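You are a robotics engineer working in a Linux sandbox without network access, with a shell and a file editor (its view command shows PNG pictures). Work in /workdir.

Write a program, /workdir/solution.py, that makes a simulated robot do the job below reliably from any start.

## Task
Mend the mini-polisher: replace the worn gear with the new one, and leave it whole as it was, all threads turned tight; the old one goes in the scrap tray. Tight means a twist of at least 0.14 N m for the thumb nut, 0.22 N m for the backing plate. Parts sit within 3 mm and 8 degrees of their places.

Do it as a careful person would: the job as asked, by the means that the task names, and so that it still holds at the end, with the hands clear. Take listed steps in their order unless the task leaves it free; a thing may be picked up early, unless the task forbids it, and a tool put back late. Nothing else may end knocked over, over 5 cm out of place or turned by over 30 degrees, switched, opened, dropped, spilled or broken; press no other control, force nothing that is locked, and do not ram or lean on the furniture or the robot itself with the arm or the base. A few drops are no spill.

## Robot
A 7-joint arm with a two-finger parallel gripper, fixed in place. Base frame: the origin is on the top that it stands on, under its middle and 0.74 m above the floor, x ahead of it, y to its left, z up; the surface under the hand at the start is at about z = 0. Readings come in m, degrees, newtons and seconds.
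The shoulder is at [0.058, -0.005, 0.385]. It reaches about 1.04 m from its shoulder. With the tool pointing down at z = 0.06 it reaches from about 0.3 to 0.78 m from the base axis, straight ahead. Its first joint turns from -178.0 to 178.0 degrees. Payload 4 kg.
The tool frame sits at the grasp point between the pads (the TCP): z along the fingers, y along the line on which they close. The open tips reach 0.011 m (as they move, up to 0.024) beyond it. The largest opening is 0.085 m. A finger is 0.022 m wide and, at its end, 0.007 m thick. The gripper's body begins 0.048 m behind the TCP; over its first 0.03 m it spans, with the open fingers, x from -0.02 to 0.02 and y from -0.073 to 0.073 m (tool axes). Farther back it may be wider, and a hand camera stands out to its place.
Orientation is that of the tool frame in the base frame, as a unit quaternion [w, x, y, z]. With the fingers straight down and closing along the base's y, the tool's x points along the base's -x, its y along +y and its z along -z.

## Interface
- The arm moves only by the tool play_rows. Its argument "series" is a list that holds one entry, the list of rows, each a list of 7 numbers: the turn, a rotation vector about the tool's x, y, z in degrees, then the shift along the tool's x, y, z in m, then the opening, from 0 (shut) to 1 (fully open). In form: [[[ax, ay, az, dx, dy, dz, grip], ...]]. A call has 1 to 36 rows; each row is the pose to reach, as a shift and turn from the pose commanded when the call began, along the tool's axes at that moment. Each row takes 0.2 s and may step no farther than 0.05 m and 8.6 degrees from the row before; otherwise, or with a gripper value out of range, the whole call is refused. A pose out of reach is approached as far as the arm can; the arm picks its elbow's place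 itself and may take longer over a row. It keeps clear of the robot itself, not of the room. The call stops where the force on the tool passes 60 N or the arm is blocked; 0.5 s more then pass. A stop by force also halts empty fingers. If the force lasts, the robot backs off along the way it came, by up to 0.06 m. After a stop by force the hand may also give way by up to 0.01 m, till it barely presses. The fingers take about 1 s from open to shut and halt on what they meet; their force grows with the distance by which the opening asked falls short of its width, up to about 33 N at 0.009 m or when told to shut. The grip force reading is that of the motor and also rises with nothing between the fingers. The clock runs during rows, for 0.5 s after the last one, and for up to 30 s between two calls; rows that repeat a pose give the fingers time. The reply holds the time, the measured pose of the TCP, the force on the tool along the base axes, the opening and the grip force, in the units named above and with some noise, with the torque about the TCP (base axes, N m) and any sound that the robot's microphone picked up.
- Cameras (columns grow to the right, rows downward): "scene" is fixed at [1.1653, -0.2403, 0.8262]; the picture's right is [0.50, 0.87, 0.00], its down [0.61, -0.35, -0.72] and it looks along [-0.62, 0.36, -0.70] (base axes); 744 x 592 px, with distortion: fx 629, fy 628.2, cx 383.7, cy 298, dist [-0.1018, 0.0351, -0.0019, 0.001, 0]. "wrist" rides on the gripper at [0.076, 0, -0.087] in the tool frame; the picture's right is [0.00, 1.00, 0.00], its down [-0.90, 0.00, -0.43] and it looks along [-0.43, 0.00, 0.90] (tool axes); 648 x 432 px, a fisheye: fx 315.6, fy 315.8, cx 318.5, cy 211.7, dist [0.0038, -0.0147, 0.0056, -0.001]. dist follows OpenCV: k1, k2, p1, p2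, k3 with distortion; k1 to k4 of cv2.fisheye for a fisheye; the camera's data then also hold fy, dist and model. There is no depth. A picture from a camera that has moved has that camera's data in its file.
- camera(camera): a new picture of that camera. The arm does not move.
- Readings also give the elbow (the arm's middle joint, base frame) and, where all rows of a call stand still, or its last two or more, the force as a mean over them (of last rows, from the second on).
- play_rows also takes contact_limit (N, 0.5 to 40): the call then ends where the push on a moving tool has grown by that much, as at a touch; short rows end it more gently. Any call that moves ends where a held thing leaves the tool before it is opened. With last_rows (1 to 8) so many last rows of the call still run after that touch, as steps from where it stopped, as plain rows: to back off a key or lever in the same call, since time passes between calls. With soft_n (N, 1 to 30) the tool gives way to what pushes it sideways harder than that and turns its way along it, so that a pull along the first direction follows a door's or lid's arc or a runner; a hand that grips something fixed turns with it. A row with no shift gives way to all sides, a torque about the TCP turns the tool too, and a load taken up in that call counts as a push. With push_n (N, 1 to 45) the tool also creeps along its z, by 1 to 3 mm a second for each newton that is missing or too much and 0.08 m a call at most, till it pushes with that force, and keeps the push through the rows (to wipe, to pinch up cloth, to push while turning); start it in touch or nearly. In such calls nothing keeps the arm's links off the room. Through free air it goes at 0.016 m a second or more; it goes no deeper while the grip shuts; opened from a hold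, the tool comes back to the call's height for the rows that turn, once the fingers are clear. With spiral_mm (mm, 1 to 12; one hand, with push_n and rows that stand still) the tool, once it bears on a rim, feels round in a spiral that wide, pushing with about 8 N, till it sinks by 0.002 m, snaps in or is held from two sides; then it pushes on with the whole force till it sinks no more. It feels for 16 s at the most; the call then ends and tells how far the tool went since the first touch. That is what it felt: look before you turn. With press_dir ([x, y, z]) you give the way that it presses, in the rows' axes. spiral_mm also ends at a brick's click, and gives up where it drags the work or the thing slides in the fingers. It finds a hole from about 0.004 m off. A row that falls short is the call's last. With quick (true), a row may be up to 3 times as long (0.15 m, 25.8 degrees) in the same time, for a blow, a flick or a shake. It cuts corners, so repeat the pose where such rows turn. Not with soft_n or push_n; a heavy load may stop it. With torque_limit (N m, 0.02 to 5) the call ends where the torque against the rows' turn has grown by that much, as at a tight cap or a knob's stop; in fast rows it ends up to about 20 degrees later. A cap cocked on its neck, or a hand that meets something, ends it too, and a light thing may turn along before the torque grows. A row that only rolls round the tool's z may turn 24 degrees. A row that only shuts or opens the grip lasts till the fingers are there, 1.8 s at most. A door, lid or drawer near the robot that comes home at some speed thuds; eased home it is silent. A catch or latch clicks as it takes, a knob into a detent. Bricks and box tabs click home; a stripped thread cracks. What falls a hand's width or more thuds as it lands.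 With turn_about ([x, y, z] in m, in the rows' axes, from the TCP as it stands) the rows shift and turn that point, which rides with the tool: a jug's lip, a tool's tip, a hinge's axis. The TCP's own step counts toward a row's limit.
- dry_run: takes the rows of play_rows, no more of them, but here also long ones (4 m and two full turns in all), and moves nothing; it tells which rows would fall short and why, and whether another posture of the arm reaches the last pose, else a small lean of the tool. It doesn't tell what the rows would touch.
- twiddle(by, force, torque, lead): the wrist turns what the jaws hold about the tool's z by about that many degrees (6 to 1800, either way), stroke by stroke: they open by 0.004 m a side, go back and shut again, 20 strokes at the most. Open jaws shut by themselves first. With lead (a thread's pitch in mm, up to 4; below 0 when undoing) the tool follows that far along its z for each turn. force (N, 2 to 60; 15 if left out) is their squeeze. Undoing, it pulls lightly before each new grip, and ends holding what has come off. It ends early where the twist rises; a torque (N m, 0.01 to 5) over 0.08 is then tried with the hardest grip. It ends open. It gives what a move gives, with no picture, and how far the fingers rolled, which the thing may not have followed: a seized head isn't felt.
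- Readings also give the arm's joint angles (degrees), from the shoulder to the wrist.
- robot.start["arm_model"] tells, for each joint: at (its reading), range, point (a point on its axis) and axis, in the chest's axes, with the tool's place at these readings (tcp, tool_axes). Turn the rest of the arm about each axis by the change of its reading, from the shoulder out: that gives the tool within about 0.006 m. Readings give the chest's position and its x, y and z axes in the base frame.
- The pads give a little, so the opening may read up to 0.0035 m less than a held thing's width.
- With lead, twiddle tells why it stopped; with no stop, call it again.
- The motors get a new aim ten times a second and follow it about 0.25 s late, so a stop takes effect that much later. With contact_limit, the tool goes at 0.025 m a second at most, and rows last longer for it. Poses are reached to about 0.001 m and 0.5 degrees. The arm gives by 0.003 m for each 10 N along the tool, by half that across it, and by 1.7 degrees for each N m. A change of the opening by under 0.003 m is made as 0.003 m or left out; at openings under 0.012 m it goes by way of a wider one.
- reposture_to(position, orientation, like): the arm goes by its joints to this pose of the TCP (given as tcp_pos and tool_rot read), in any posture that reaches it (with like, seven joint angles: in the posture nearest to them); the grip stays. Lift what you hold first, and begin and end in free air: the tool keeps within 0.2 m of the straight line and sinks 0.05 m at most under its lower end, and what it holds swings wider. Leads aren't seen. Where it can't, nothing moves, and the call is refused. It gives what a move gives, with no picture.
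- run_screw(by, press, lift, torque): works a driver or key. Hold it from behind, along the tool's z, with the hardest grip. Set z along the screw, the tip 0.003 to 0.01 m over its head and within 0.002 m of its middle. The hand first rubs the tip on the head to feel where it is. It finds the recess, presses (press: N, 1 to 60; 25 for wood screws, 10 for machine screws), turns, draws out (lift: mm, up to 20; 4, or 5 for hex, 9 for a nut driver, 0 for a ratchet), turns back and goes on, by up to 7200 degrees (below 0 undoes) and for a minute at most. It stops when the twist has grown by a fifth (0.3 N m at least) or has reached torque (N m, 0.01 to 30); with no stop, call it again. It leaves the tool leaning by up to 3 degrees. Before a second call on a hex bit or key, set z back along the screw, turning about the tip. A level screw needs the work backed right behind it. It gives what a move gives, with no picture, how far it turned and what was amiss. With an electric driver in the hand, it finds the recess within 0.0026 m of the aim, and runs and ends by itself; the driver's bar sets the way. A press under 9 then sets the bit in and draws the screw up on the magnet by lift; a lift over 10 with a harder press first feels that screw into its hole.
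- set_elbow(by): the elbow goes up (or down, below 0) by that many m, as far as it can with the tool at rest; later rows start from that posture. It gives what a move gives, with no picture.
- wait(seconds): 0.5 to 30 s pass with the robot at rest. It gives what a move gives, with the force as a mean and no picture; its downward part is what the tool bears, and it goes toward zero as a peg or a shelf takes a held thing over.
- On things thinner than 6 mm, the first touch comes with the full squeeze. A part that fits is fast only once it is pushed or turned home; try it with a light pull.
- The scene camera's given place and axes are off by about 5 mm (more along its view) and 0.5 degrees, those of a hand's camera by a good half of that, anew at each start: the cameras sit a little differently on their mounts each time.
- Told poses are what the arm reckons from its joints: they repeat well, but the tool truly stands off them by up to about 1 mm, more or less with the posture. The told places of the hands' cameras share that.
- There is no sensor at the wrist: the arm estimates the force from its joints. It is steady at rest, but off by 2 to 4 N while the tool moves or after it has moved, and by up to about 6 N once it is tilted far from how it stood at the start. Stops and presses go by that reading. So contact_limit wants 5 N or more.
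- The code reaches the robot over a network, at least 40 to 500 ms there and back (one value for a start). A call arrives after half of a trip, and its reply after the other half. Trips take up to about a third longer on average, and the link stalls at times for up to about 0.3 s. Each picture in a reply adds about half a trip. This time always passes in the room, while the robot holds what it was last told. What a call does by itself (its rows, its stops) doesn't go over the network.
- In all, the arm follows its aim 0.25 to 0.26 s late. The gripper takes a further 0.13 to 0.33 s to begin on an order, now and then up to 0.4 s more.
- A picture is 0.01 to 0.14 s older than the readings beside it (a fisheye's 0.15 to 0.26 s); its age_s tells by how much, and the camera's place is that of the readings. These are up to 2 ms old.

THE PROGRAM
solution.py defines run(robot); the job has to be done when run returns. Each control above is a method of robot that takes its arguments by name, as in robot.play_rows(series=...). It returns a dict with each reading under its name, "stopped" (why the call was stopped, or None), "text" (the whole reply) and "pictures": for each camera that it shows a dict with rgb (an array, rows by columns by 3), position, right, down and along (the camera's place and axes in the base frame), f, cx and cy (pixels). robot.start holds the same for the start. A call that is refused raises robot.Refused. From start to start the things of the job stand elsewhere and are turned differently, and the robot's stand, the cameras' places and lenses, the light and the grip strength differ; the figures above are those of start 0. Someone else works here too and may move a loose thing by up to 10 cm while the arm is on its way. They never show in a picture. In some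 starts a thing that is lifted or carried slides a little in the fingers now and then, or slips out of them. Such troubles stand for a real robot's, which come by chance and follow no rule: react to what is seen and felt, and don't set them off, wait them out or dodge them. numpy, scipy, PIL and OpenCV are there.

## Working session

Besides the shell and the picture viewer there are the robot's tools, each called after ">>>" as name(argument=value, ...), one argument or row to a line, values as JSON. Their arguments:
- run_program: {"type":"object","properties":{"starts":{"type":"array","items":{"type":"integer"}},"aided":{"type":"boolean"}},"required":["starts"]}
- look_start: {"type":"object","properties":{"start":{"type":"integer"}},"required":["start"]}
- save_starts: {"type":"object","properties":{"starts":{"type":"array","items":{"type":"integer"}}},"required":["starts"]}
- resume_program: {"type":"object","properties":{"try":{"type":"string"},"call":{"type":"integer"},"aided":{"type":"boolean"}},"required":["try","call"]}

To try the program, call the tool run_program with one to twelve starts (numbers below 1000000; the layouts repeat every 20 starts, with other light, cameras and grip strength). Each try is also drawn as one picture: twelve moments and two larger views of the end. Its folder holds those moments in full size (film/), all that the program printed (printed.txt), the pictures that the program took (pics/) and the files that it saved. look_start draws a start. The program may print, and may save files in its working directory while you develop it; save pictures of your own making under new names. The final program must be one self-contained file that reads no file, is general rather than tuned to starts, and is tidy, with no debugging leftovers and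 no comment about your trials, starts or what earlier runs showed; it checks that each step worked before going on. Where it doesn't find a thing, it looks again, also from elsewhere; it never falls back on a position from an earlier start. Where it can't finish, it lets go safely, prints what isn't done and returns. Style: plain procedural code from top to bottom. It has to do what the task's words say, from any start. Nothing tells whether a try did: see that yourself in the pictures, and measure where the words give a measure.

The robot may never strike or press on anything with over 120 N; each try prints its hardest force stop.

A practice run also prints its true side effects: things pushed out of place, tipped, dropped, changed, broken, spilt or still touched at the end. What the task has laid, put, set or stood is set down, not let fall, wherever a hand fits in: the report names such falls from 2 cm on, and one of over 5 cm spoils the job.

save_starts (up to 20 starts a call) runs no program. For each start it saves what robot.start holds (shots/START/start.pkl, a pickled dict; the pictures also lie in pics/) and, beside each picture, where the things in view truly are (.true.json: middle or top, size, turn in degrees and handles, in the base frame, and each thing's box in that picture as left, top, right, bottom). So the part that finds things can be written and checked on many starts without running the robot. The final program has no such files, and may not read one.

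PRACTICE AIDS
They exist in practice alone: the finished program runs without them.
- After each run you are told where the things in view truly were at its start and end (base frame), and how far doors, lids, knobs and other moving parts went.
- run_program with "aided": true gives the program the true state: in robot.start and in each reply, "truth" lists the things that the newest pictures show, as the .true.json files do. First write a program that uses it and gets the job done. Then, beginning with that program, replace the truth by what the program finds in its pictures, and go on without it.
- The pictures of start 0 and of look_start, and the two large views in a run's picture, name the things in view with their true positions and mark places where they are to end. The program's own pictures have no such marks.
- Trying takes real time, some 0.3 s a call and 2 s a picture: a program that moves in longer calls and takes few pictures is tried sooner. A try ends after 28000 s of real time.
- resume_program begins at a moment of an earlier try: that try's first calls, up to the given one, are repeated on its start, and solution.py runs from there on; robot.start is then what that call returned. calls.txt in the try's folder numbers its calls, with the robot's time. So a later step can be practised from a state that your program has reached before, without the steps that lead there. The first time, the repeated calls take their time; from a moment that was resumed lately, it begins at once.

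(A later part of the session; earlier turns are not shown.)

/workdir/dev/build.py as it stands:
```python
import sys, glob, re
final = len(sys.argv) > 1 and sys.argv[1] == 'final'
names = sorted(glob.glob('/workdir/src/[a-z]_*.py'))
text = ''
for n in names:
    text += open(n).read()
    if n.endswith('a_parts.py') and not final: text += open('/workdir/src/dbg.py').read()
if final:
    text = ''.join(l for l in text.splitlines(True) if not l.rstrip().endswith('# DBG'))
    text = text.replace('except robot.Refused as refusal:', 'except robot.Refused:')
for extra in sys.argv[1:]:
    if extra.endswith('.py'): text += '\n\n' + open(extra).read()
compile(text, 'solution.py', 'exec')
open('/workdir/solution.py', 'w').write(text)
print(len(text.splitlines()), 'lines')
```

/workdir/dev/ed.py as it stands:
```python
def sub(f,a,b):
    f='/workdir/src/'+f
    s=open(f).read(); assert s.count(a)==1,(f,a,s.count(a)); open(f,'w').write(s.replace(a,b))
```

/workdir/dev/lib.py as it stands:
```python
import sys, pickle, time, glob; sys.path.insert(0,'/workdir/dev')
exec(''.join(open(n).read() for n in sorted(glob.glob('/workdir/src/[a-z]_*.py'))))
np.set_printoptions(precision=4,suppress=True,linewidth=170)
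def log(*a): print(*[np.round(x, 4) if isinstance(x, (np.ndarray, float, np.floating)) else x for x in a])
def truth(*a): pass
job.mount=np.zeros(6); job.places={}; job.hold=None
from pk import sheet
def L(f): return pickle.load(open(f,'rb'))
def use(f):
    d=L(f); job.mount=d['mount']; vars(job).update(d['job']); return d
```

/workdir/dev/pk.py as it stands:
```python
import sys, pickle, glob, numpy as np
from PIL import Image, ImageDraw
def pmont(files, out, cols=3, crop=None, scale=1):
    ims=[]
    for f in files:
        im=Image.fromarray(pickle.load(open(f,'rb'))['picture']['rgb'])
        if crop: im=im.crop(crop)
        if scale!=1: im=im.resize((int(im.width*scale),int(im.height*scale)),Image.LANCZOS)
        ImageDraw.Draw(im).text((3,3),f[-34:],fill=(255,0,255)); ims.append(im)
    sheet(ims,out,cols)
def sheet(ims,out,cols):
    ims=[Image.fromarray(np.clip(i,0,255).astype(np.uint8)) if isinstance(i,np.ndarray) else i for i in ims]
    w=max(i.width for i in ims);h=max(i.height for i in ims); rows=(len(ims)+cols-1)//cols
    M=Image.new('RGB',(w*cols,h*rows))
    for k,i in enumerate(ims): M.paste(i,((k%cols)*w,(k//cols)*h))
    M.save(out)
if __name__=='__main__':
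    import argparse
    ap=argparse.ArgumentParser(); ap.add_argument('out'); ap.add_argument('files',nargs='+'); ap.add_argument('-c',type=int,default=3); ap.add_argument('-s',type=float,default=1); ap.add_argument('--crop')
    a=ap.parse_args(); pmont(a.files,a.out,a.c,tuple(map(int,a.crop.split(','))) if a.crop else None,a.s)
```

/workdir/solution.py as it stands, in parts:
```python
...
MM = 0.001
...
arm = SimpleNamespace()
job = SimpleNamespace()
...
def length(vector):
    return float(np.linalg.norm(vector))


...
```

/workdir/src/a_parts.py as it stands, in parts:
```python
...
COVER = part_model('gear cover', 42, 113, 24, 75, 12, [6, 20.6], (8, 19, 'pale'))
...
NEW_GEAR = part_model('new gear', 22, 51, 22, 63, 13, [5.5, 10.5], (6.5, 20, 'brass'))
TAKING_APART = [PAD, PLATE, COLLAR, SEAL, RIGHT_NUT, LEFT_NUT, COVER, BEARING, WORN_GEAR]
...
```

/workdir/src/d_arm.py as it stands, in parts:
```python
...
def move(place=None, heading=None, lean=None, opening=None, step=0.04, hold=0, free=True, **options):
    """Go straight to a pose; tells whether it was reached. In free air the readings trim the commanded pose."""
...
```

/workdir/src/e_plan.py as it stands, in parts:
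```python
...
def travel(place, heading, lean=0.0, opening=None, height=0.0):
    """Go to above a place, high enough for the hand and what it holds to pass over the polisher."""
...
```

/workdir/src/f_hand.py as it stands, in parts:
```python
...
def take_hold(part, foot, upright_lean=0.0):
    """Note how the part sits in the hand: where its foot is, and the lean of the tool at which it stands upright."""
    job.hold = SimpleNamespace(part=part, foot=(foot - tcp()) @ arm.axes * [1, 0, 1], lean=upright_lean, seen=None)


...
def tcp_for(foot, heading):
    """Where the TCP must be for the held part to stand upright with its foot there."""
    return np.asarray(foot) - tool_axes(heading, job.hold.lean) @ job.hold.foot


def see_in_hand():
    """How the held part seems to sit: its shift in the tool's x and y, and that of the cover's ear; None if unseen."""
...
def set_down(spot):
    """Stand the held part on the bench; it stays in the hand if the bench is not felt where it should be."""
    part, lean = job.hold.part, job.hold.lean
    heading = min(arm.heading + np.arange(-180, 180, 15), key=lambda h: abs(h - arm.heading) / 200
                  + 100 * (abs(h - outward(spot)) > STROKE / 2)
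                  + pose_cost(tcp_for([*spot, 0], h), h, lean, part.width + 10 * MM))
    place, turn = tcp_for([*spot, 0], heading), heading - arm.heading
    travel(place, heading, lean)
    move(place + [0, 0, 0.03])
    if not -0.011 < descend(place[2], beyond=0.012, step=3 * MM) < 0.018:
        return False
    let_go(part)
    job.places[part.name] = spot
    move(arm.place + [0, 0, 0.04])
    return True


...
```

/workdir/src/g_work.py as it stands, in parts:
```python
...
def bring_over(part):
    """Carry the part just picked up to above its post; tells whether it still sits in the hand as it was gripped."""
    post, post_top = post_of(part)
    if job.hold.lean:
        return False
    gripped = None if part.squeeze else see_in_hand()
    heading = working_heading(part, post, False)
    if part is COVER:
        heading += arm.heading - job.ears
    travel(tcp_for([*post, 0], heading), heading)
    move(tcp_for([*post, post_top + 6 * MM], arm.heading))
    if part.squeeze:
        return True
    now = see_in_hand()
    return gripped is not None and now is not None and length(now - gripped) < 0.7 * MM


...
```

```bash
cd /workdir && sed -n '/^#31[6-9] /,/^#330 /p' runs/021_start3/log.txt | cut -c1-260 | head -40; echo ...; sed -n '/^#552 /,$p' runs/021_start3/log.txt | cut -c1-260 | head -32
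```

```text
#316 move<pick_up<install t 593.3 p [0.3107, -0.0312, 0.0753] a -90.0 F [-0.1, 0.0, 2.1] Tz 0.1 w 0.0364 gf 0.1 J [-12, 7, 26] 
#318 PIC 0318_pick_up wrist
   T new gear [0.309, -0.028, 0.011] yaw -80.0 tilt 0 [0.0, 0.022]
spot new gear [([0.3088, -0.0285], 0.62, 0.74)]
rivals [0.9367 0.9367]
#319 move<pick_up<install t 595.6 p [0.311, -0.0314, 0.0512] a -89.9 F [-0.3, -0.5, 0.1] Tz 0.13 w 0.0364 gf 0.0 J [-7, 14, 38] 
#320 move<descend<pick_up t 597.1 p [0.3111, -0.0312, 0.0366] a -89.9 F [-0.6, -0.1, 2.0] Tz -0.03 w 0.0364 gf 0.1 J [-4, 17, 42] 
#321 jaws<pick_up<install t 598.5 p [0.3112, -0.0311, 0.0366] a -89.9 F [-0.76, -0.05, 2.0] Tz -0.05 w 0.0216 gf 36.7 J [-4, 16, 42] 
NOT ON new gear
park new gear [ 0.4978 -0.1363] 0.0329
#322 move<travel<set_down t 599.8 p [0.3119, -0.0318, 0.0876] a -90.1 F [-1.3, 0.1, -0.4] Tz -0.14 w 0.0 gf 26.9 J [-16, 1, 15] stopped in row 2: the held thing left the tool; the commanded pose is now the measured one
SLIPPED new gear
#323 jaws<install t 601.3 p [0.3121, -0.0319, 0.0876] a -90.1 F [-1.18, 0.11, -0.55] Tz -0.16 w 0.032 gf 0.0 J [-16, 1, 15] 
#324 move<travel<look_at t 603.2 p [0.3113, -0.0315, 0.2004] a -90.1 F [-0.4, 2.0, -0.2] Tz -0.12 w 0.032 gf 0.0 J [13, 37, -39] 
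#325 move<travel<look_at t 606.7 p [0.3575, -0.0429, 0.1998] a 0.1 F [-3.4, -0.9, 2.8] Tz -0.14 w 0.032 gf 0.0 J [3, 15, 20] 
#327 PIC 0327_look_at wrist
   T new gear [0.311, -0.027, 0.011] yaw -75.0 tilt 0 [0.0, 0.022]
spot new gear [([0.311, -0.0269], 0.78, 0.45)]
rivals [0.9377 0.9377 0.7919]
plan new gear -89.9802 -8 8.375
#328 roll<travel<pick_up t 610.0 p [0.3576, -0.0428, 0.1998] a -90.2 F [0.9, 1.3, 3.2] Tz -0.14 w 0.032 gf 0.1 J [32, 54, -42] 
#329 move<travel<pick_up t 611.5 p [0.3113, -0.0305, 0.1695] a -89.9 F [-1.0, 0.1, 1.9] Tz -0.24 w 0.036 gf 0.0 J [14, 40, -22] 
#330 move<pick_up<install t 613.0 p [0.3106, -0.0302, 0.0774] a -89.9 F [-0.1, 0.6, 2.4] Tz 0.21 w 0.036 gf 0.0 J [-3, 18, 19] 
...
#552 PIC 0552_see_in_hand wrist
   T gear cover [0.666, -0.124, 0.012] yaw -90.0 tilt 0 [0.0, 0.024]
in hand gear cover hold [ 0.1922  0.     34.1   ] [([-0.19, 0.3], 0.83, 0.82)]
ears -0.2551 0.1146
#553 move<travel<bring_over t 906.6 p [0.6668, -0.1241, 0.1802] a 0.1 F [-2.3, 0.3, 1.0] Tz -0.01 w 0.0312 gf 0.1 J [-10, 3, 14] stopped in row 4: the held thing left the tool; the commanded pose is now the measured one
    | heard: thud
SLIPPED gear cover
#554 jaws<install t 908.4 p [0.6665, -0.1242, 0.1802] a 0.1 F [-1.63, -0.47, 0.29] Tz -0.04 w 0.0516 gf 0.1 J [-10, 3, 14] 
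#555 move<travel<look_at t 909.4 p [0.6662, -0.124, 0.2001] a 0.1 F [-1.5, 1.0, -0.3] Tz -0.23 w 0.0516 gf 0.0 J [-10, 3, 14] 
#556 move<travel<look_at t 910.2 p [0.6371, -0.1244, 0.1998] a 0.1 F [-1.3, 1.1, 0.6] Tz 0.03 w 0.0516 gf 0.1 J [-11, 3, 14] 
#558 PIC 0558_look_at wrist
   T gear cover [0.668, -0.061, 0.012] yaw 115.0 tilt 180 [0.0, 0.024]
spot gear cover []
#559 move<travel<look_at t 912.8 p [0.6367, -0.124, 0.3008] a 0.0 F [-1.3, -0.1, 1.0] Tz -0.17 w 0.0516 gf 0.2 J [-11, 3, 14] 
#560 roll<travel<look_at t 915.3 p [0.6368, -0.124, 0.3] a -90.0 F [-2.6, -0.3, 2.2] Tz -0.02 w 0.0516 gf 0.1 J [16, 73, -46] 
#561 move<travel<look_at t 916.4 p [0.667, -0.0942, 0.3001] a -90.0 F [-0.9, -1.0, 1.1] Tz -0.24 w 0.0516 gf 0.1 J [16, 72, -53] 
#563 PIC 0563_look_at wrist
   T gear cover [0.668, -0.061, 0.012] yaw 115.0 tilt 180 [0.0, 0.024]
spot gear cover [([0.6461, 0.0129], 0.54, 0.23), ([0.6673, -0.0679], 0.31, 0.32), ([0.709, -0.0425], 0.31, 0.15)]
rivals [1.6214]
#564 roll<travel<look_at t 920.5 p [0.6669, -0.0936, 0.2987] a 0.0 F [-1.2, 0.1, 2.1] Tz -0.07 w 0.0516 gf 0.1 J [-7, 4, 10] 
#565 move<travel<look_at t 922.4 p [0.6597, -0.0111, 0.2998] a -0.1 F [-1.0, 0.6, 1.9] Tz 0.02 w 0.0516 gf 0.0 J [0, 4, 3] 
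#567 PIC 0567_look_at wrist
   T gear cover [0.668, -0.061, 0.012] yaw 115.0 tilt 180 [0.0, 0.024]
spot gear cover [([0.6498, 0.0194], 0.56, 0.21)]
rivals [1.8042]
#568 move<travel<look_at t 925.6 p [0.4599, -0.0109, 0.2996] a -0.0 F [1.1, -0.2, 0.9] Tz -0.17 w 0.0516 gf 0.1 J [1, 3, 3] 
#570 PIC 0570_look_at wrist
   T gear cover [0.668, -0.061, 0.012] yaw 115.0 tilt 180 [0.0, 0.024]
spot gear cover []
#571 move<travel<look_at t 929.3 p [0.7162, 0.078, 0.2989] a -0.1 F [-3.6, 0.4, 1.4] Tz 0.08 w 0.0516 gf 0.0 J [8, 3, -6] 
#573 PIC 0573_look_at wrist
```

```bash
cd /workdir && sed -n '/^#351 /,/^#356 /p' runs/021_start14/log.txt | cut -c1-300; echo ...; sed -n '/^#477 /,/^#499 /p' runs/021_start14/log.txt | cut -c1-260
```

```text
#351 PIC 0351_see_in_hand wrist
   T gear cover [0.445, -0.427, 0.012] yaw -45.0 tilt 0 [0.0, 0.024]
in hand gear cover hold [-0.1327 -0.     34.2   ] [([0.18, -0.04], 0.86, 0.73)]
ears -135.2267 -135.3333
#352 move<travel<bring_over t 677.8 p [0.4451, -0.4269, 0.1784] a -135.3 F [1.0, -1.2, -0.9] Tz -0.08 w 0.0289 gf 0.7 J [-24, 50, -57] stopped in row 4: the held thing left the tool; the commanded pose is now the measured one
SLIPPED gear cover
#353 jaws<install t 679.7 p [0.445, -0.427, 0.1786] a -135.3 F [0.88, -1.22, -0.53] Tz -0.1 w 0.052 gf 0.1 J [-24, 50, -58] 
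#354 move<travel<look_at t 680.7 p [0.4452, -0.4267, 0.1995] a -135.4 F [2.7, 1.2, -1.1] Tz -0.01 w 0.052 gf 0.0 J [-23, 51, -58] 
#355 roll<travel<look_at t 682.5 p [0.4454, -0.4268, 0.1996] a -44.8 F [2.9, 1.0, 0.7] Tz -0.02 w 0.052 gf 0.1 J [-57, -18, -7] 
#356 move<travel<look_at t 683.5 p [0.4233, -0.4056, 0.2007] a -45.2 F [3.4, 1.7, -0.8] Tz 0.06 w 0.052 gf 0.0 J [-58, -17, -8] 
...
#477 PIC 0477_see_in_hand wrist
   T thumb nut [0.35, -0.314, 0.013] yaw 138.0 tilt 1 [0.0, 0.026]
   T thumb nut [0.478, -0.003, 0.096] yaw -82.0 tilt 0 [0.083, 0.109]
in hand right thumb nut hold [ 0.4754  0.     39.4   ] [([-0.15, -0.16], 0.94, 0.89)]
#478 move<travel<bring_over t 923.7 p [0.3504, -0.3134, 0.1837] a 58.0 F [3.0, 1.1, -1.0] Tz -0.01 w 0.0218 gf 36.1 J [-88, -73, 50] 
#479 roll<travel<bring_over t 925.1 p [0.3512, -0.3142, 0.1842] a 102.8 F [3.5, 2.5, -0.7] Tz 0.08 w 0.0218 gf 35.7 J [-90, -87, 88] 
#480 move<travel<bring_over t 927.4 p [0.4139, -0.0675, 0.1837] a 138.8 F [2.2, 1.4, -1.4] Tz -0.02 w 0.0 gf 20.9 J [-58, -89, 79] stopped in row 7: the held thing left the tool; the commanded pose is now the measured one
SLIPPED right thumb nut
#481 jaws<install t 928.9 p [0.4139, -0.0674, 0.1836] a 138.8 F [0.97, 0.44, -0.14] Tz 0.01 w 0.032 gf 0.0 J [-58, -89, 79] 
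#482 move<travel<feel_on_post t 930.4 p [0.4126, -0.0676, 0.1691] a 138.8 F [3.2, -0.3, 0.7] Tz -0.05 w 0.0139 gf 0.0 J [-57, -87, 78] 
#483 move<feel_on_post<install t 931.9 p [0.4125, -0.0679, 0.1508] a 138.7 F [0.5, 2.43, -0.27] Tz -0.22 w 0.0139 gf 0.1 J [-57, -85, 77] 
#484 move<descend<feel_on_post t 934.6 p [0.4138, -0.0673, 0.1294] a 138.7 F [0.7, 0.4, -1.7] Tz -0.04 w 0.0139 gf 0.1 J [-56, -83, 76] 
feel right thumb nut -3.9597
#485 move<travel<look_at t 935.9 p [0.4139, -0.0675, 0.201] a 138.8 F [3.2, 1.0, -1.3] Tz -0.07 w 0.0139 gf 0.0 J [-58, -91, 81] 
#486 roll<travel<look_at t 939.0 p [0.4135, -0.0679, 0.201] a -45.3 F [4.1, 1.8, -0.1] Tz -0.05 w 0.0139 gf 0.1 J [21, 44, -1] 
#487 move<travel<look_at t 940.0 p [0.3933, -0.0466, 0.2008] a -45.0 F [1.8, 1.1, 1.1] Tz -0.06 w 0.0139 gf 0.0 J [25, 45, -4] 
#489 PIC 0489_look_at wrist
   T thumb nut [0.343, -0.159, 0.013] yaw 30.0 tilt 180 [0.0, 0.026]
   T thumb nut [0.478, -0.003, 0.096] yaw -82.0 tilt 0 [0.083, 0.109]
spot right thumb nut [([0.343, -0.1592], 0.59, 0.47)]
rivals []
plan right thumb nut 90.6429 0 2.5
#490 roll<travel<pick_up t 944.2 p [0.3932, -0.0464, 0.2008] a 90.8 F [4.6, -0.5, -0.2] Tz -0.07 w 0.0139 gf 0.1 J [-46, -53, 57] 
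#491 move<travel<pick_up t 945.8 p [0.343, -0.1595, 0.1691] a 90.7 F [1.4, 2.3, -0.9] Tz 0.02 w 0.036 gf 0.1 J [-65, -49, 72] 
#492 move<pick_up<install t 947.3 p [0.3427, -0.1584, 0.0793] a 90.6 F [1.9, 0.0, 0.9] Tz 0.0 w 0.036 gf 0.0 J [-52, -30, 52] 
#494 PIC 0494_pick_up wrist
   T thumb nut [0.343, -0.159, 0.013] yaw 30.0 tilt 180 [0.0, 0.026]
   T thumb nut [0.478, -0.003, 0.096] yaw -82.0 tilt 0 [0.083, 0.109]
spot right thumb nut [([0.3428, -0.1497], 0.45, 0.46)]
#495 move<travel<look_at t 950.5 p [0.3434, -0.1591, 0.2005] a 90.6 F [0.8, 1.0, -1.0] Tz -0.14 w 0.036 gf 0.2 J [-69, -54, 77] 
#496 roll<travel<look_at t 952.9 p [0.3444, -0.1594, 0.2006] a -45.2 F [2.1, 3.2, -0.9] Tz 0.01 w 0.036 gf 0.1 J [3, 43, 16] 
#497 move<travel<look_at t 953.8 p [0.3256, -0.1396, 0.1998] a -45.2 F [2.0, 1.3, 0.3] Tz 0.01 w 0.036 gf 0.1 J [6, 44, 15] 
#499 PIC 0499_look_at wrist
```

```bash
cd /workdir && python3 dev/pk.py /tmp/a.png runs/021_start14/0489*.pkl runs/021_start14/0494*.pkl runs/021_start3/0558*.pkl runs/021_start3/0563*.pkl -c 2 -s 1.4
```

```text
(no output)
```

View /tmp/a.png

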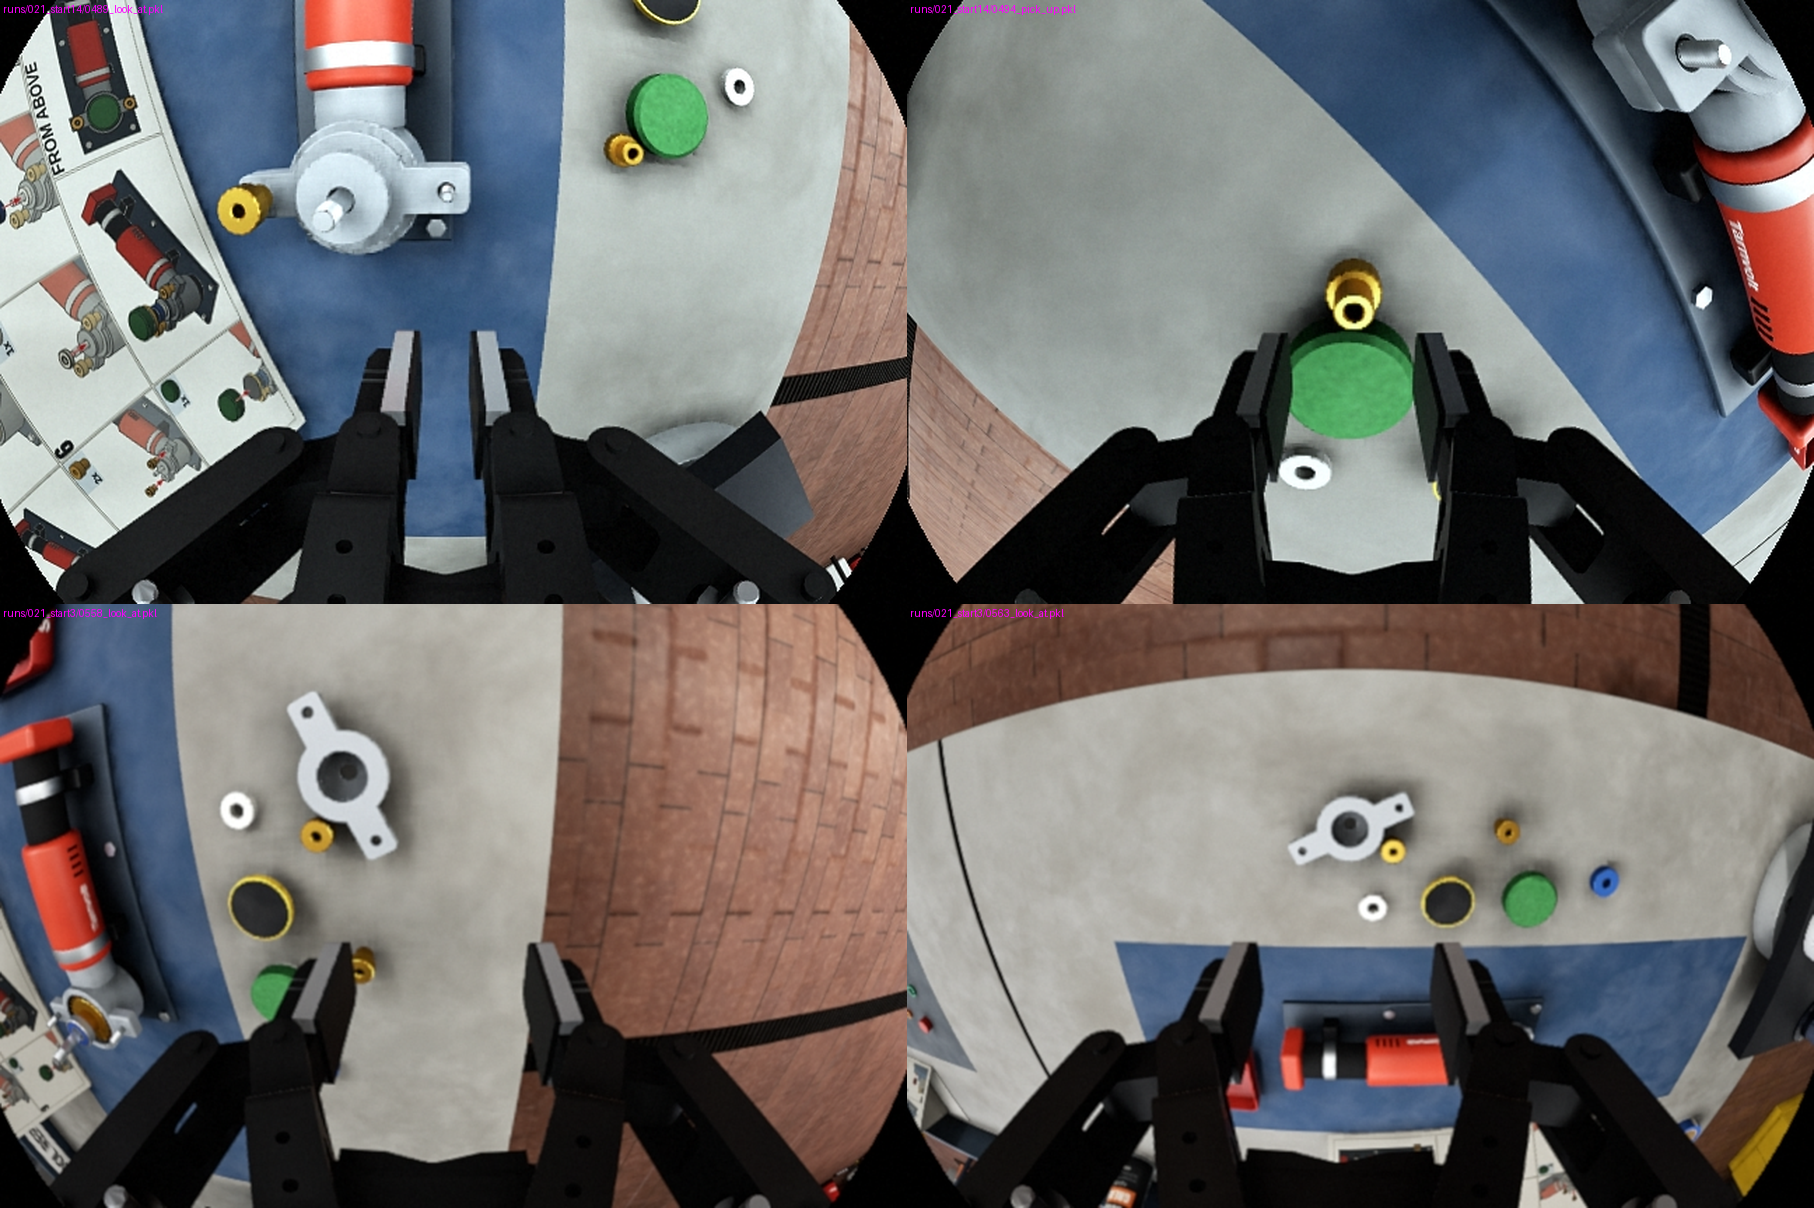

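```bash
cd /workdir && cat > dev/t5.py <<'E'
exec(open('dev/lib.py').read())
P={p.name:p for p in TAKING_APART+[NEW_GEAR]}
ims=[]
fs=sorted(glob.glob('runs/021_start5/*see_in_hand.pkl'))
fs=fs[:6]+fs[20:]+[f for f in sorted(glob.glob('runs/021_start3/*see_in_hand.pkl')) if L(f)['part']=='gear cover'][:4]
for f in fs:
    d=use(f); im=d['picture']['rgb'][150:360,200:440]; ims.append(cv2.resize(im,None,fx=1.25,fy=1.25))
sheet(ims,'/tmp/a.png',6)
E
python3 dev/t5.py
```

```text
(no output)
```

View /tmp/a.png

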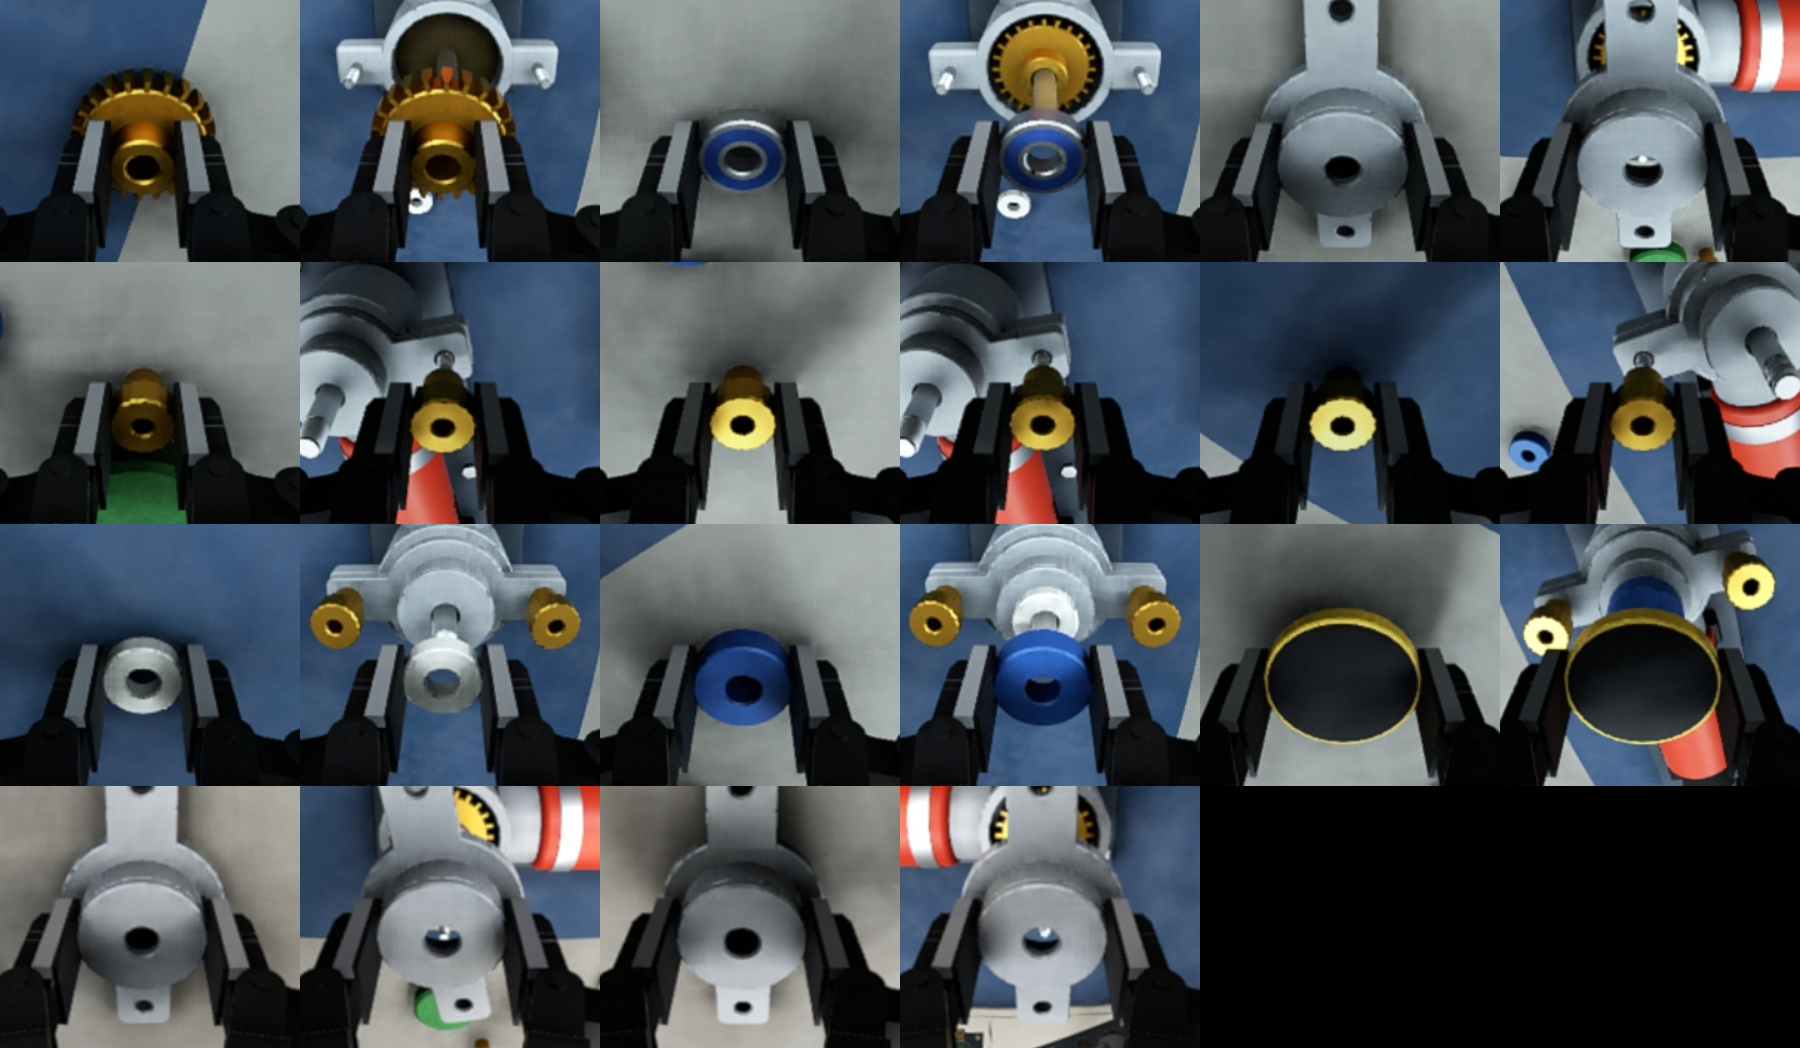

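```bash
cd /workdir && python3 - <<'E'
exec(open('dev/ed.py').read())
sub('g_work.py','length(now - gripped) < 0.7 * MM','length(now - gripped) < 1.6 * MM')
sub('g_work.py','''    if job.hold.lean:
        return False''','''    if job.hold.lean and part.pitch:
        return False''')
sub('g_work.py','travel(tcp_for([*post, 0], heading), heading)','travel(tcp_for([*post, 0], heading), heading, job.hold.lean)')
sub('f_hand.py','''    travel(place, heading, lean)
    move(place + [0, 0, 0.03])
''','''    travel(place, heading, lean)
    if part is COVER:
        job.ears = arm.heading + job.hold.ears
    move(place + [0, 0, 0.03])
''')
sub('f_hand.py','place, turn = tcp_for([*spot, 0], heading), heading - arm.heading','place = tcp_for([*spot, 0], heading)')
sub('f_hand.py','lean=upright_lean, seen=None)','lean=upright_lean,\n                               ears=job.ears - arm.heading)')
sub('g_work.py','heading += arm.heading - job.ears','heading -= job.hold.ears')
E
python3 dev/build.py
```

```text
1158 lines
```

>>> run_program(
  starts=[2,4,6,7,9,10,11,12,13,15,16,17],
  aided=true,
)

```text
start 2: the program ran to its end; ended at 1424 s after 652 calls; force stops 0; side effects: none; picture: runs/022_start2/film.png
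truly, at the start (base frame, m): new gear middle [0.361, 0.396, 0.011], turned -33.0 degrees; gear cover middle [0.39, 0.29, 0.087], turned 0.0 degrees; grease seal middle [0.39, 0.29, 0.103], turned 0.0 degrees; dust collar middle [0.39, 0.29, 0.113], turned 0.0 degrees; foam pad middle [0.39, 0.29, 0.154], turned 0.0 degrees; thumb nut middle [0.39, 0.244, 0.096], turned 0.0 degrees; thumb nut middle [0.39, 0.336, 0.096], turned 0.0 degrees; backing plate middle [0.39, 0.29, 0.13], turned 0.0 degrees; scrap tray top [0.755, 0.36, 0.004], turned 0.0 degrees; leaflet middle [0.374, 0.561, 0.133], turned 4.0 degrees
truly, at the end (base frame, m): gear cover middle [0.39, 0.29, 0.087], turned 0.0 degrees; grease seal middle [0.39, 0.29, 0.103], turned -44.0 degrees; dust collar middle [0.39, 0.291, 0.113], turned 0.0 degrees; foam pad middle [0.389, 0.29, 0.153], turned 0.0 degrees; thumb nut middle [0.39, 0.244, 0.096], turned -117.0 degrees; thumb nut middle [0.39, 0.336, 0.096], turned -48.0 degrees; backing plate middle [0.39, 0.29, 0.13], turned 160.0 degrees; worn gear middle [0.739, 0.356, 0.015], turned 28.0 degrees; scrap tray top [0.755, 0.36, 0.004], turned 0.0 degrees; leaflet middle [0.374, 0.561, 0.133], turned 4.0 degrees
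The new gear is in, the polisher is whole and tight, and the worn gear is in the scrap tray.

start 4: the program ran to its end; ended at 746 s after 420 calls; force stops 0; side effects: none; picture: runs/022_start4/film.png
truly, at the start (base frame, m): new gear middle [0.389, -0.019, 0.011], turned -38.0 degrees; gear cover middle [0.49, 0.09, 0.087], turned 0.0 degrees; grease seal middle [0.49, 0.09, 0.103], turned 0.0 degrees; dust collar middle [0.49, 0.09, 0.113], turned 0.0 degrees; foam pad middle [0.49, 0.09, 0.154], turned 0.0 degrees; thumb nut middle [0.49, 0.044, 0.096], turned 0.0 degrees; thumb nut middle [0.49, 0.136, 0.096], turned 0.0 degrees; backing plate middle [0.49, 0.09, 0.13], turned 0.0 degrees; scrap tray top [0.855, 0.16, 0.004], turned 0.0 degrees; leaflet middle [0.493, 0.351, 0.133], turned 0.0 degrees
truly, at the end (base frame, m): gear cover middle [0.49, 0.09, 0.087], turned 0.0 degrees; grease seal middle [0.648, -0.078, 0.004], turned 0.0 degrees; dust collar middle [0.401, -0.096, 0.006], turned 0.0 degrees; foam pad middle [0.49, -0.092, 0.011], turned 0.0 degrees; thumb nut middle [0.435, -0.157, 0.013], turned -159.0 degrees; thumb nut middle [0.527, -0.247, 0.01], turned -10.0 degrees; backing plate middle [0.579, -0.091, 0.012], turned 91.0 degrees; worn gear middle [0.835, 0.158, 0.015], turned 6.0 degrees; scrap tray top [0.855, 0.16, 0.004], turned 0.0 degrees; leaflet middle [0.493, 0.351, 0.133], turned 0.0 degrees
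Stopped: the left thumb nut is nowhere to be seen. Not done: fit the left thumb nut; fit the right thumb nut; fit the grease seal; fit the dust collar; fit the backing plate; fit the foam pad

start 6: the program ran to its end; ended at 1201 s after 655 calls; force stops 0; side effects: none; picture: runs/022_start6/film.png
truly, at the start (base frame, m): new gear middle [0.138, -0.244, 0.011], turned -85.0 degrees; gear cover middle [0.14, -0.44, 0.087], turned -90.0 degrees; grease seal middle [0.14, -0.44, 0.103], turned -90.0 degrees; dust collar middle [0.14, -0.44, 0.113], turned -90.0 degrees; foam pad middle [0.14, -0.44, 0.154], turned -90.0 degrees; thumb nut middle [0.094, -0.44, 0.096], turned -90.0 degrees; thumb nut middle [0.186, -0.44, 0.096], turned -90.0 degrees; backing plate middle [0.14, -0.44, 0.13], turned -90.0 degrees; scrap tray top [0.21, -0.805, 0.004], turned -90.0 degrees; leaflet middle [0.387, -0.469, 0.133], turned -93.0 degrees
truly, at the end (base frame, m): gear cover middle [0.14, -0.441, 0.087], turned -90.0 degrees; grease seal middle [0.14, -0.439, 0.103], turned -56.0 degrees; dust collar middle [0.14, -0.44, 0.113], turned -119.0 degrees; foam pad middle [0.139, -0.439, 0.153], turned -90.0 degrees; thumb nut middle [0.094, -0.44, 0.096], turned 150.0 degrees; thumb nut middle [0.186, -0.44, 0.096], turned 171.0 degrees; backing plate middle [0.14, -0.44, 0.13], turned 35.0 degrees; worn gear middle [0.209, -0.79, 0.015], turned -79.0 degrees; scrap tray top [0.21, -0.805, 0.004], turned -90.0 degrees; leaflet middle [0.387, -0.469, 0.133], turned -93.0 degrees
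The new gear is in, the polisher is whole and tight, and the worn gear is in the scrap tray.

start 7: the program ran to its end; ended at 1228 s after 715 calls; force stops 0; side effects: none; picture: runs/022_start7/film.png
truly, at the start (base frame, m): new gear middle [0.398, 0.061, 0.011], turned 160.0 degrees; gear cover middle [0.39, 0.19, 0.087], turned 0.0 degrees; grease seal middle [0.39, 0.19, 0.103], turned 0.0 degrees; dust collar middle [0.39, 0.19, 0.113], turned 0.0 degrees; foam pad middle [0.39, 0.19, 0.154], turned 0.0 degrees; thumb nut middle [0.39, 0.144, 0.096], turned 0.0 degrees; thumb nut middle [0.39, 0.236, 0.096], turned 0.0 degrees; backing plate middle [0.39, 0.19, 0.13], turned 0.0 degrees; scrap tray top [0.755, 0.26, 0.004], turned 0.0 degrees; leaflet middle [0.444, 0.437, 0.133], turned 20.0 degrees
truly, at the end (base frame, m): gear cover middle [0.39, 0.19, 0.087], turned 0.0 degrees; grease seal middle [0.39, 0.19, 0.103], turned 0.0 degrees; dust collar middle [0.39, 0.191, 0.113], turned 105.0 degrees; foam pad middle [0.389, 0.19, 0.153], turned 60.0 degrees; thumb nut middle [0.39, 0.144, 0.096], turned -108.0 degrees; thumb nut middle [0.39, 0.236, 0.096], turned -107.0 degrees; backing plate middle [0.39, 0.19, 0.13], turned 173.0 degrees; worn gear middle [0.739, 0.255, 0.015], turned 17.0 degrees; scrap tray top [0.755, 0.26, 0.004], turned 0.0 degrees; leaflet middle [0.444, 0.437, 0.133], turned 20.0 degrees
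The new gear is in, the polisher is whole and tight, and the worn gear is in the scrap tray.

start 9: the program ran to its end; ended at 1144 s after 643 calls; force stops 0; side effects: none; picture: runs/022_start9/film.png
truly, at the start (base frame, m): new gear middle [0.176, 0.254, 0.011], turned 81.0 degrees; gear cover middle [0.39, 0.19, 0.087], turned 0.0 degrees; grease seal middle [0.39, 0.19, 0.103], turned 0.0 degrees; dust collar middle [0.39, 0.19, 0.113], turned 0.0 degrees; foam pad middle [0.39, 0.19, 0.154], turned 0.0 degrees; thumb nut middle [0.39, 0.144, 0.096], turned 0.0 degrees; thumb nut middle [0.39, 0.236, 0.096], turned 0.0 degrees; backing plate middle [0.39, 0.19, 0.13], turned 0.0 degrees; scrap tray top [0.755, 0.26, 0.004], turned 0.0 degrees; leaflet middle [0.496, 0.522, 0.133], turned -7.0 degrees
truly, at the end (base frame, m): gear cover middle [0.39, 0.19, 0.087], turned 0.0 degrees; grease seal middle [0.39, 0.19, 0.103], turned 105.0 degrees; dust collar middle [0.39, 0.19, 0.113], turned -30.0 degrees; foam pad middle [0.39, 0.19, 0.153], turned 0.0 degrees; thumb nut middle [0.39, 0.144, 0.096], turned -104.0 degrees; thumb nut middle [0.39, 0.236, 0.096], turned -113.0 degrees; backing plate middle [0.39, 0.19, 0.13], turned 146.0 degrees; worn gear middle [0.739, 0.257, 0.015], turned 21.0 degrees; scrap tray top [0.755, 0.26, 0.004], turned 0.0 degrees; leaflet middle [0.496, 0.522, 0.133], turned -7.0 degrees
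The new gear is in, the polisher is whole and tight, and the worn gear is in the scrap tray.

start 10: the program ran to its end; ended at 1370 s after 674 calls; force stops 0; side effects: none; picture: runs/022_start10/film.png
truly, at the start (base frame, m): new gear middle [0.222, 0.203, 0.011], turned -88.0 degrees; gear cover middle [0.44, 0.19, 0.087], turned 0.0 degrees; grease seal middle [0.44, 0.19, 0.103], turned 0.0 degrees; dust collar middle [0.44, 0.19, 0.113], turned 0.0 degrees; foam pad middle [0.44, 0.19, 0.154], turned 0.0 degrees; thumb nut middle [0.44, 0.144, 0.096], turned 0.0 degrees; thumb nut middle [0.44, 0.236, 0.096], turned 0.0 degrees; backing plate middle [0.44, 0.19, 0.13], turned 0.0 degrees; scrap tray top [0.805, 0.26, 0.004], turned 0.0 degrees
truly, at the end (base frame, m): gear cover middle [0.44, 0.19, 0.087], turned 0.0 degrees; grease seal middle [0.44, 0.19, 0.103], turned 0.0 degrees; dust collar middle [0.441, 0.19, 0.113], turned 16.0 degrees; foam pad middle [0.44, 0.19, 0.153], turned -14.0 degrees; thumb nut middle [0.44, 0.144, 0.096], turned -107.0 degrees; thumb nut middle [0.44, 0.236, 0.096], turned -127.0 degrees; backing plate middle [0.44, 0.19, 0.13], turned 122.0 degrees; worn gear middle [0.788, 0.255, 0.015], turned 13.0 degrees; scrap tray top [0.805, 0.26, 0.004], turned 0.0 degrees; leaflet middle [0.371, 0.473, 0.133], turned 17.0 degrees
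The new gear is in, the polisher is whole and tight, and the worn gear is in the scrap tray.

start 11: the program ran to its end; ended at 1429 s after 722 calls; force stops 0; side effects: none; picture: runs/022_start11/film.png
truly, at the start (base frame, m): new gear middle [0.24, 0.234, 0.011], turned 157.0 degrees; gear cover middle [0.44, 0.29, 0.087], turned 0.0 degrees; grease seal middle [0.44, 0.29, 0.103], turned 0.0 degrees; dust collar middle [0.44, 0.29, 0.113], turned 0.0 degrees; foam pad middle [0.44, 0.29, 0.154], turned 0.0 degrees; thumb nut middle [0.44, 0.244, 0.096], turned 0.0 degrees; thumb nut middle [0.44, 0.336, 0.096], turned 0.0 degrees; backing plate middle [0.44, 0.29, 0.13], turned 0.0 degrees; scrap tray top [0.805, 0.36, 0.004], turned 0.0 degrees
truly, at the end (base frame, m): gear cover middle [0.44, 0.29, 0.087], turned 0.0 degrees; grease seal middle [0.44, 0.29, 0.103], turned 66.0 degrees; dust collar middle [0.44, 0.291, 0.113], turned -30.0 degrees; foam pad middle [0.44, 0.29, 0.153], turned -14.0 degrees; thumb nut middle [0.44, 0.244, 0.096], turned -55.0 degrees; thumb nut middle [0.44, 0.336, 0.096], turned -56.0 degrees; backing plate middle [0.44, 0.29, 0.13], turned 135.0 degrees; worn gear middle [0.787, 0.356, 0.015], turned 25.0 degrees; scrap tray top [0.805, 0.36, 0.004], turned 0.0 degrees; leaflet middle [0.425, 0.583, 0.133], turned -13.0 degrees
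The new gear is in, the polisher is whole and tight, and the worn gear is in the scrap tray.

start 12: the program ran to its end; ended at 1197 s after 660 calls; force stops 0; side effects: none; picture: runs/022_start12/film.png
truly, at the start (base frame, m): new gear middle [0.166, 0.214, 0.011], turned -168.0 degrees; gear cover middle [0.39, 0.29, 0.087], turned 0.0 degrees; grease seal middle [0.39, 0.29, 0.103], turned 0.0 degrees; dust collar middle [0.39, 0.29, 0.113], turned 0.0 degrees; foam pad middle [0.39, 0.29, 0.154], turned 0.0 degrees; thumb nut middle [0.39, 0.244, 0.096], turned 0.0 degrees; thumb nut middle [0.39, 0.336, 0.096], turned 0.0 degrees; backing plate middle [0.39, 0.29, 0.13], turned 0.0 degrees; scrap tray top [0.755, 0.36, 0.004], turned 0.0 degrees; leaflet middle [0.395, 0.584, 0.133], turned 10.0 degrees
truly, at the end (base frame, m): gear cover middle [0.39, 0.29, 0.087], turned 0.0 degrees; grease seal middle [0.39, 0.29, 0.103], turned 75.0 degrees; dust collar middle [0.39, 0.29, 0.113], turned 0.0 degrees; foam pad middle [0.39, 0.29, 0.153], turned 0.0 degrees; thumb nut middle [0.39, 0.244, 0.096], turned -100.0 degrees; thumb nut middle [0.39, 0.336, 0.096], turned -88.0 degrees; backing plate middle [0.39, 0.29, 0.13], turned 123.0 degrees; worn gear middle [0.739, 0.357, 0.015], turned 28.0 degrees; scrap tray top [0.755, 0.36, 0.004], turned 0.0 degrees; leaflet middle [0.395, 0.584, 0.133], turned 10.0 degrees
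The new gear is in, the polisher is whole and tight, and the worn gear is in the scrap tray.

start 13: the program ran to its end; ended at 729 s after 344 calls; force stops 0; side effects: none; picture: runs/022_start13/film.png
truly, at the start (base frame, m): new gear middle [0.271, 0.323, 0.011], turned -87.0 degrees; gear cover middle [0.39, 0.29, 0.087], turned 0.0 degrees; grease seal middle [0.39, 0.29, 0.103], turned 0.0 degrees; dust collar middle [0.39, 0.29, 0.113], turned 0.0 degrees; foam pad middle [0.39, 0.29, 0.154], turned 0.0 degrees; thumb nut middle [0.39, 0.244, 0.096], turned 0.0 degrees; thumb nut middle [0.39, 0.336, 0.096], turned 0.0 degrees; backing plate middle [0.39, 0.29, 0.13], turned 0.0 degrees; scrap tray top [0.755, 0.36, 0.004], turned 0.0 degrees; leaflet middle [0.274, 0.548, 0.133], turned -10.0 degrees
truly, at the end (base frame, m): new gear middle [0.271, 0.323, 0.011], turned -87.0 degrees; ball bearing middle [0.39, 0.29, 0.093], turned 15.0 degrees; gear cover middle [0.622, 0.02, 0.012], turned 0.0 degrees; grease seal middle [0.419, 0.038, 0.004], turned 0.0 degrees; dust collar middle [0.549, 0.121, 0.006], turned 0.0 degrees; foam pad middle [0.39, 0.109, 0.011], turned 0.0 degrees; thumb nut middle [0.526, 0.056, 0.013], turned -159.0 degrees; thumb nut middle [0.614, 0.123, 0.013], turned -164.0 degrees; backing plate middle [0.478, 0.11, 0.012], turned 86.0 degrees; worn gear middle [0.39, 0.29, 0.074], turned 0.0 degrees; scrap tray top [0.755, 0.36, 0.004], turned 0.0 degrees; leaflet middle [0.274, 0.548, 0.133], turned -10.0 degrees
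Stopped: the ball bearing keeps slipping from the fingers. Not done: take off the ball bearing; take off the worn gear; fit the new gear; fit the ball bearing; fit the gear cover; fit the left thumb nut; fit the right thumb nut; fit the grease seal; fit the dust collar; fit the backing plate; fit the foam pad

start 15: the program ran to its end; ended at 656 s after 371 calls; force stops 0; side effects: none; picture: runs/022_start15/film.png
truly, at the start (base frame, m): new gear middle [0.228, 0.338, 0.011], turned -126.0 degrees; gear cover middle [0.49, 0.29, 0.087], turned 0.0 degrees; grease seal middle [0.49, 0.29, 0.103], turned 0.0 degrees; dust collar middle [0.49, 0.29, 0.113], turned 0.0 degrees; foam pad middle [0.49, 0.29, 0.154], turned 0.0 degrees; thumb nut middle [0.49, 0.244, 0.096], turned 0.0 degrees; thumb nut middle [0.49, 0.336, 0.096], turned 0.0 degrees; backing plate middle [0.49, 0.29, 0.13], turned 0.0 degrees; scrap tray top [0.855, 0.36, 0.004], turned 0.0 degrees
truly, at the end (base frame, m): new gear middle [0.228, 0.338, 0.011], turned -126.0 degrees; ball bearing middle [0.49, 0.29, 0.117], turned 15.0 degrees; gear cover middle [0.647, 0.016, 0.012], turned 0.0 degrees; grease seal middle [0.65, 0.122, 0.004], turned 0.0 degrees; dust collar middle [0.398, 0.115, 0.006], turned 0.0 degrees; foam pad middle [0.49, 0.107, 0.011], turned 0.0 degrees; thumb nut middle [0.419, 0.056, 0.013], turned -149.0 degrees; thumb nut middle [0.535, 0.046, 0.013], turned -171.0 degrees; backing plate middle [0.579, 0.109, 0.012], turned 93.0 degrees; worn gear middle [0.49, 0.29, 0.074], turned 0.0 degrees; scrap tray top [0.855, 0.36, 0.004], turned 0.0 degrees; leaflet middle [0.514, 0.524, 0.133], turned -17.0 degrees
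Stopped: the ball bearing keeps slipping from the fingers. Not done: take off the ball bearing; take off the worn gear; fit the new gear; fit the ball bearing; fit the gear cover; fit the left thumb nut; fit the right thumb nut; fit the grease seal; fit the dust collar; fit the backing plate; fit the foam pad

start 16: the program ran to its end; ended at 1141 s after 648 calls; force stops 0; side effects: none; picture: runs/022_start16/film.png
truly, at the start (base frame, m): new gear middle [0.197, 0.201, 0.011], turned -85.0 degrees; gear cover middle [0.44, 0.09, 0.087], turned 0.0 degrees; grease seal middle [0.44, 0.09, 0.103], turned 0.0 degrees; dust collar middle [0.44, 0.09, 0.113], turned 0.0 degrees; foam pad middle [0.44, 0.09, 0.154], turned 0.0 degrees; thumb nut middle [0.44, 0.044, 0.096], turned 0.0 degrees; thumb nut middle [0.44, 0.136, 0.096], turned 0.0 degrees; backing plate middle [0.44, 0.09, 0.13], turned 0.0 degrees; scrap tray top [0.805, 0.16, 0.004], turned 0.0 degrees
truly, at the end (base frame, m): gear cover middle [0.44, 0.09, 0.087], turned 0.0 degrees; grease seal middle [0.439, 0.09, 0.103], turned -15.0 degrees; dust collar middle [0.441, 0.09, 0.113], turned 119.0 degrees; foam pad middle [0.44, 0.09, 0.153], turned 0.0 degrees; thumb nut middle [0.44, 0.044, 0.096], turned -73.0 degrees; thumb nut middle [0.44, 0.136, 0.096], turned -71.0 degrees; backing plate middle [0.44, 0.09, 0.13], turned 124.0 degrees; worn gear middle [0.789, 0.158, 0.015], turned 13.0 degrees; scrap tray top [0.805, 0.16, 0.004], turned 0.0 degrees; leaflet middle [0.46, 0.339, 0.133], turned 7.0 degrees
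The new gear is in, the polisher is whole and tight, and the worn gear is in the scrap tray.

start 17: the program ran to its end; ended at 1334 s after 703 calls; force stops 0; side effects: none; picture: runs/022_start17/film.png
truly, at the start (base frame, m): new gear middle [0.267, -0.28, 0.011], turned -60.0 degrees; gear cover middle [0.41, -0.212, 0.087], turned -45.0 degrees; grease seal middle [0.41, -0.212, 0.103], turned -45.0 degrees; dust collar middle [0.41, -0.212, 0.113], turned -45.0 degrees; foam pad middle [0.41, -0.212, 0.154], turned -45.0 degrees; thumb nut middle [0.378, -0.245, 0.096], turned -45.0 degrees; thumb nut middle [0.443, -0.18, 0.096], turned -45.0 degrees; backing plate middle [0.41, -0.212, 0.13], turned -45.0 degrees; scrap tray top [0.718, -0.421, 0.004], turned -45.0 degrees
truly, at the end (base frame, m): gear cover middle [0.41, -0.213, 0.087], turned -45.0 degrees; grease seal middle [0.41, -0.212, 0.103], turned -11.0 degrees; dust collar middle [0.41, -0.212, 0.113], turned -30.0 degrees; foam pad middle [0.41, -0.212, 0.153], turned 31.0 degrees; thumb nut middle [0.378, -0.245, 0.096], turned -176.0 degrees; thumb nut middle [0.443, -0.18, 0.096], turned -154.0 degrees; backing plate middle [0.41, -0.212, 0.13], turned 54.0 degrees; worn gear middle [0.705, -0.41, 0.015], turned -33.0 degrees; scrap tray top [0.718, -0.421, 0.004], turned -45.0 degrees; leaflet middle [0.636, 0.023, 0.133], turned -47.0 degrees
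The new gear is in, the polisher is whole and tight, and the worn gear is in the scrap tray.
```

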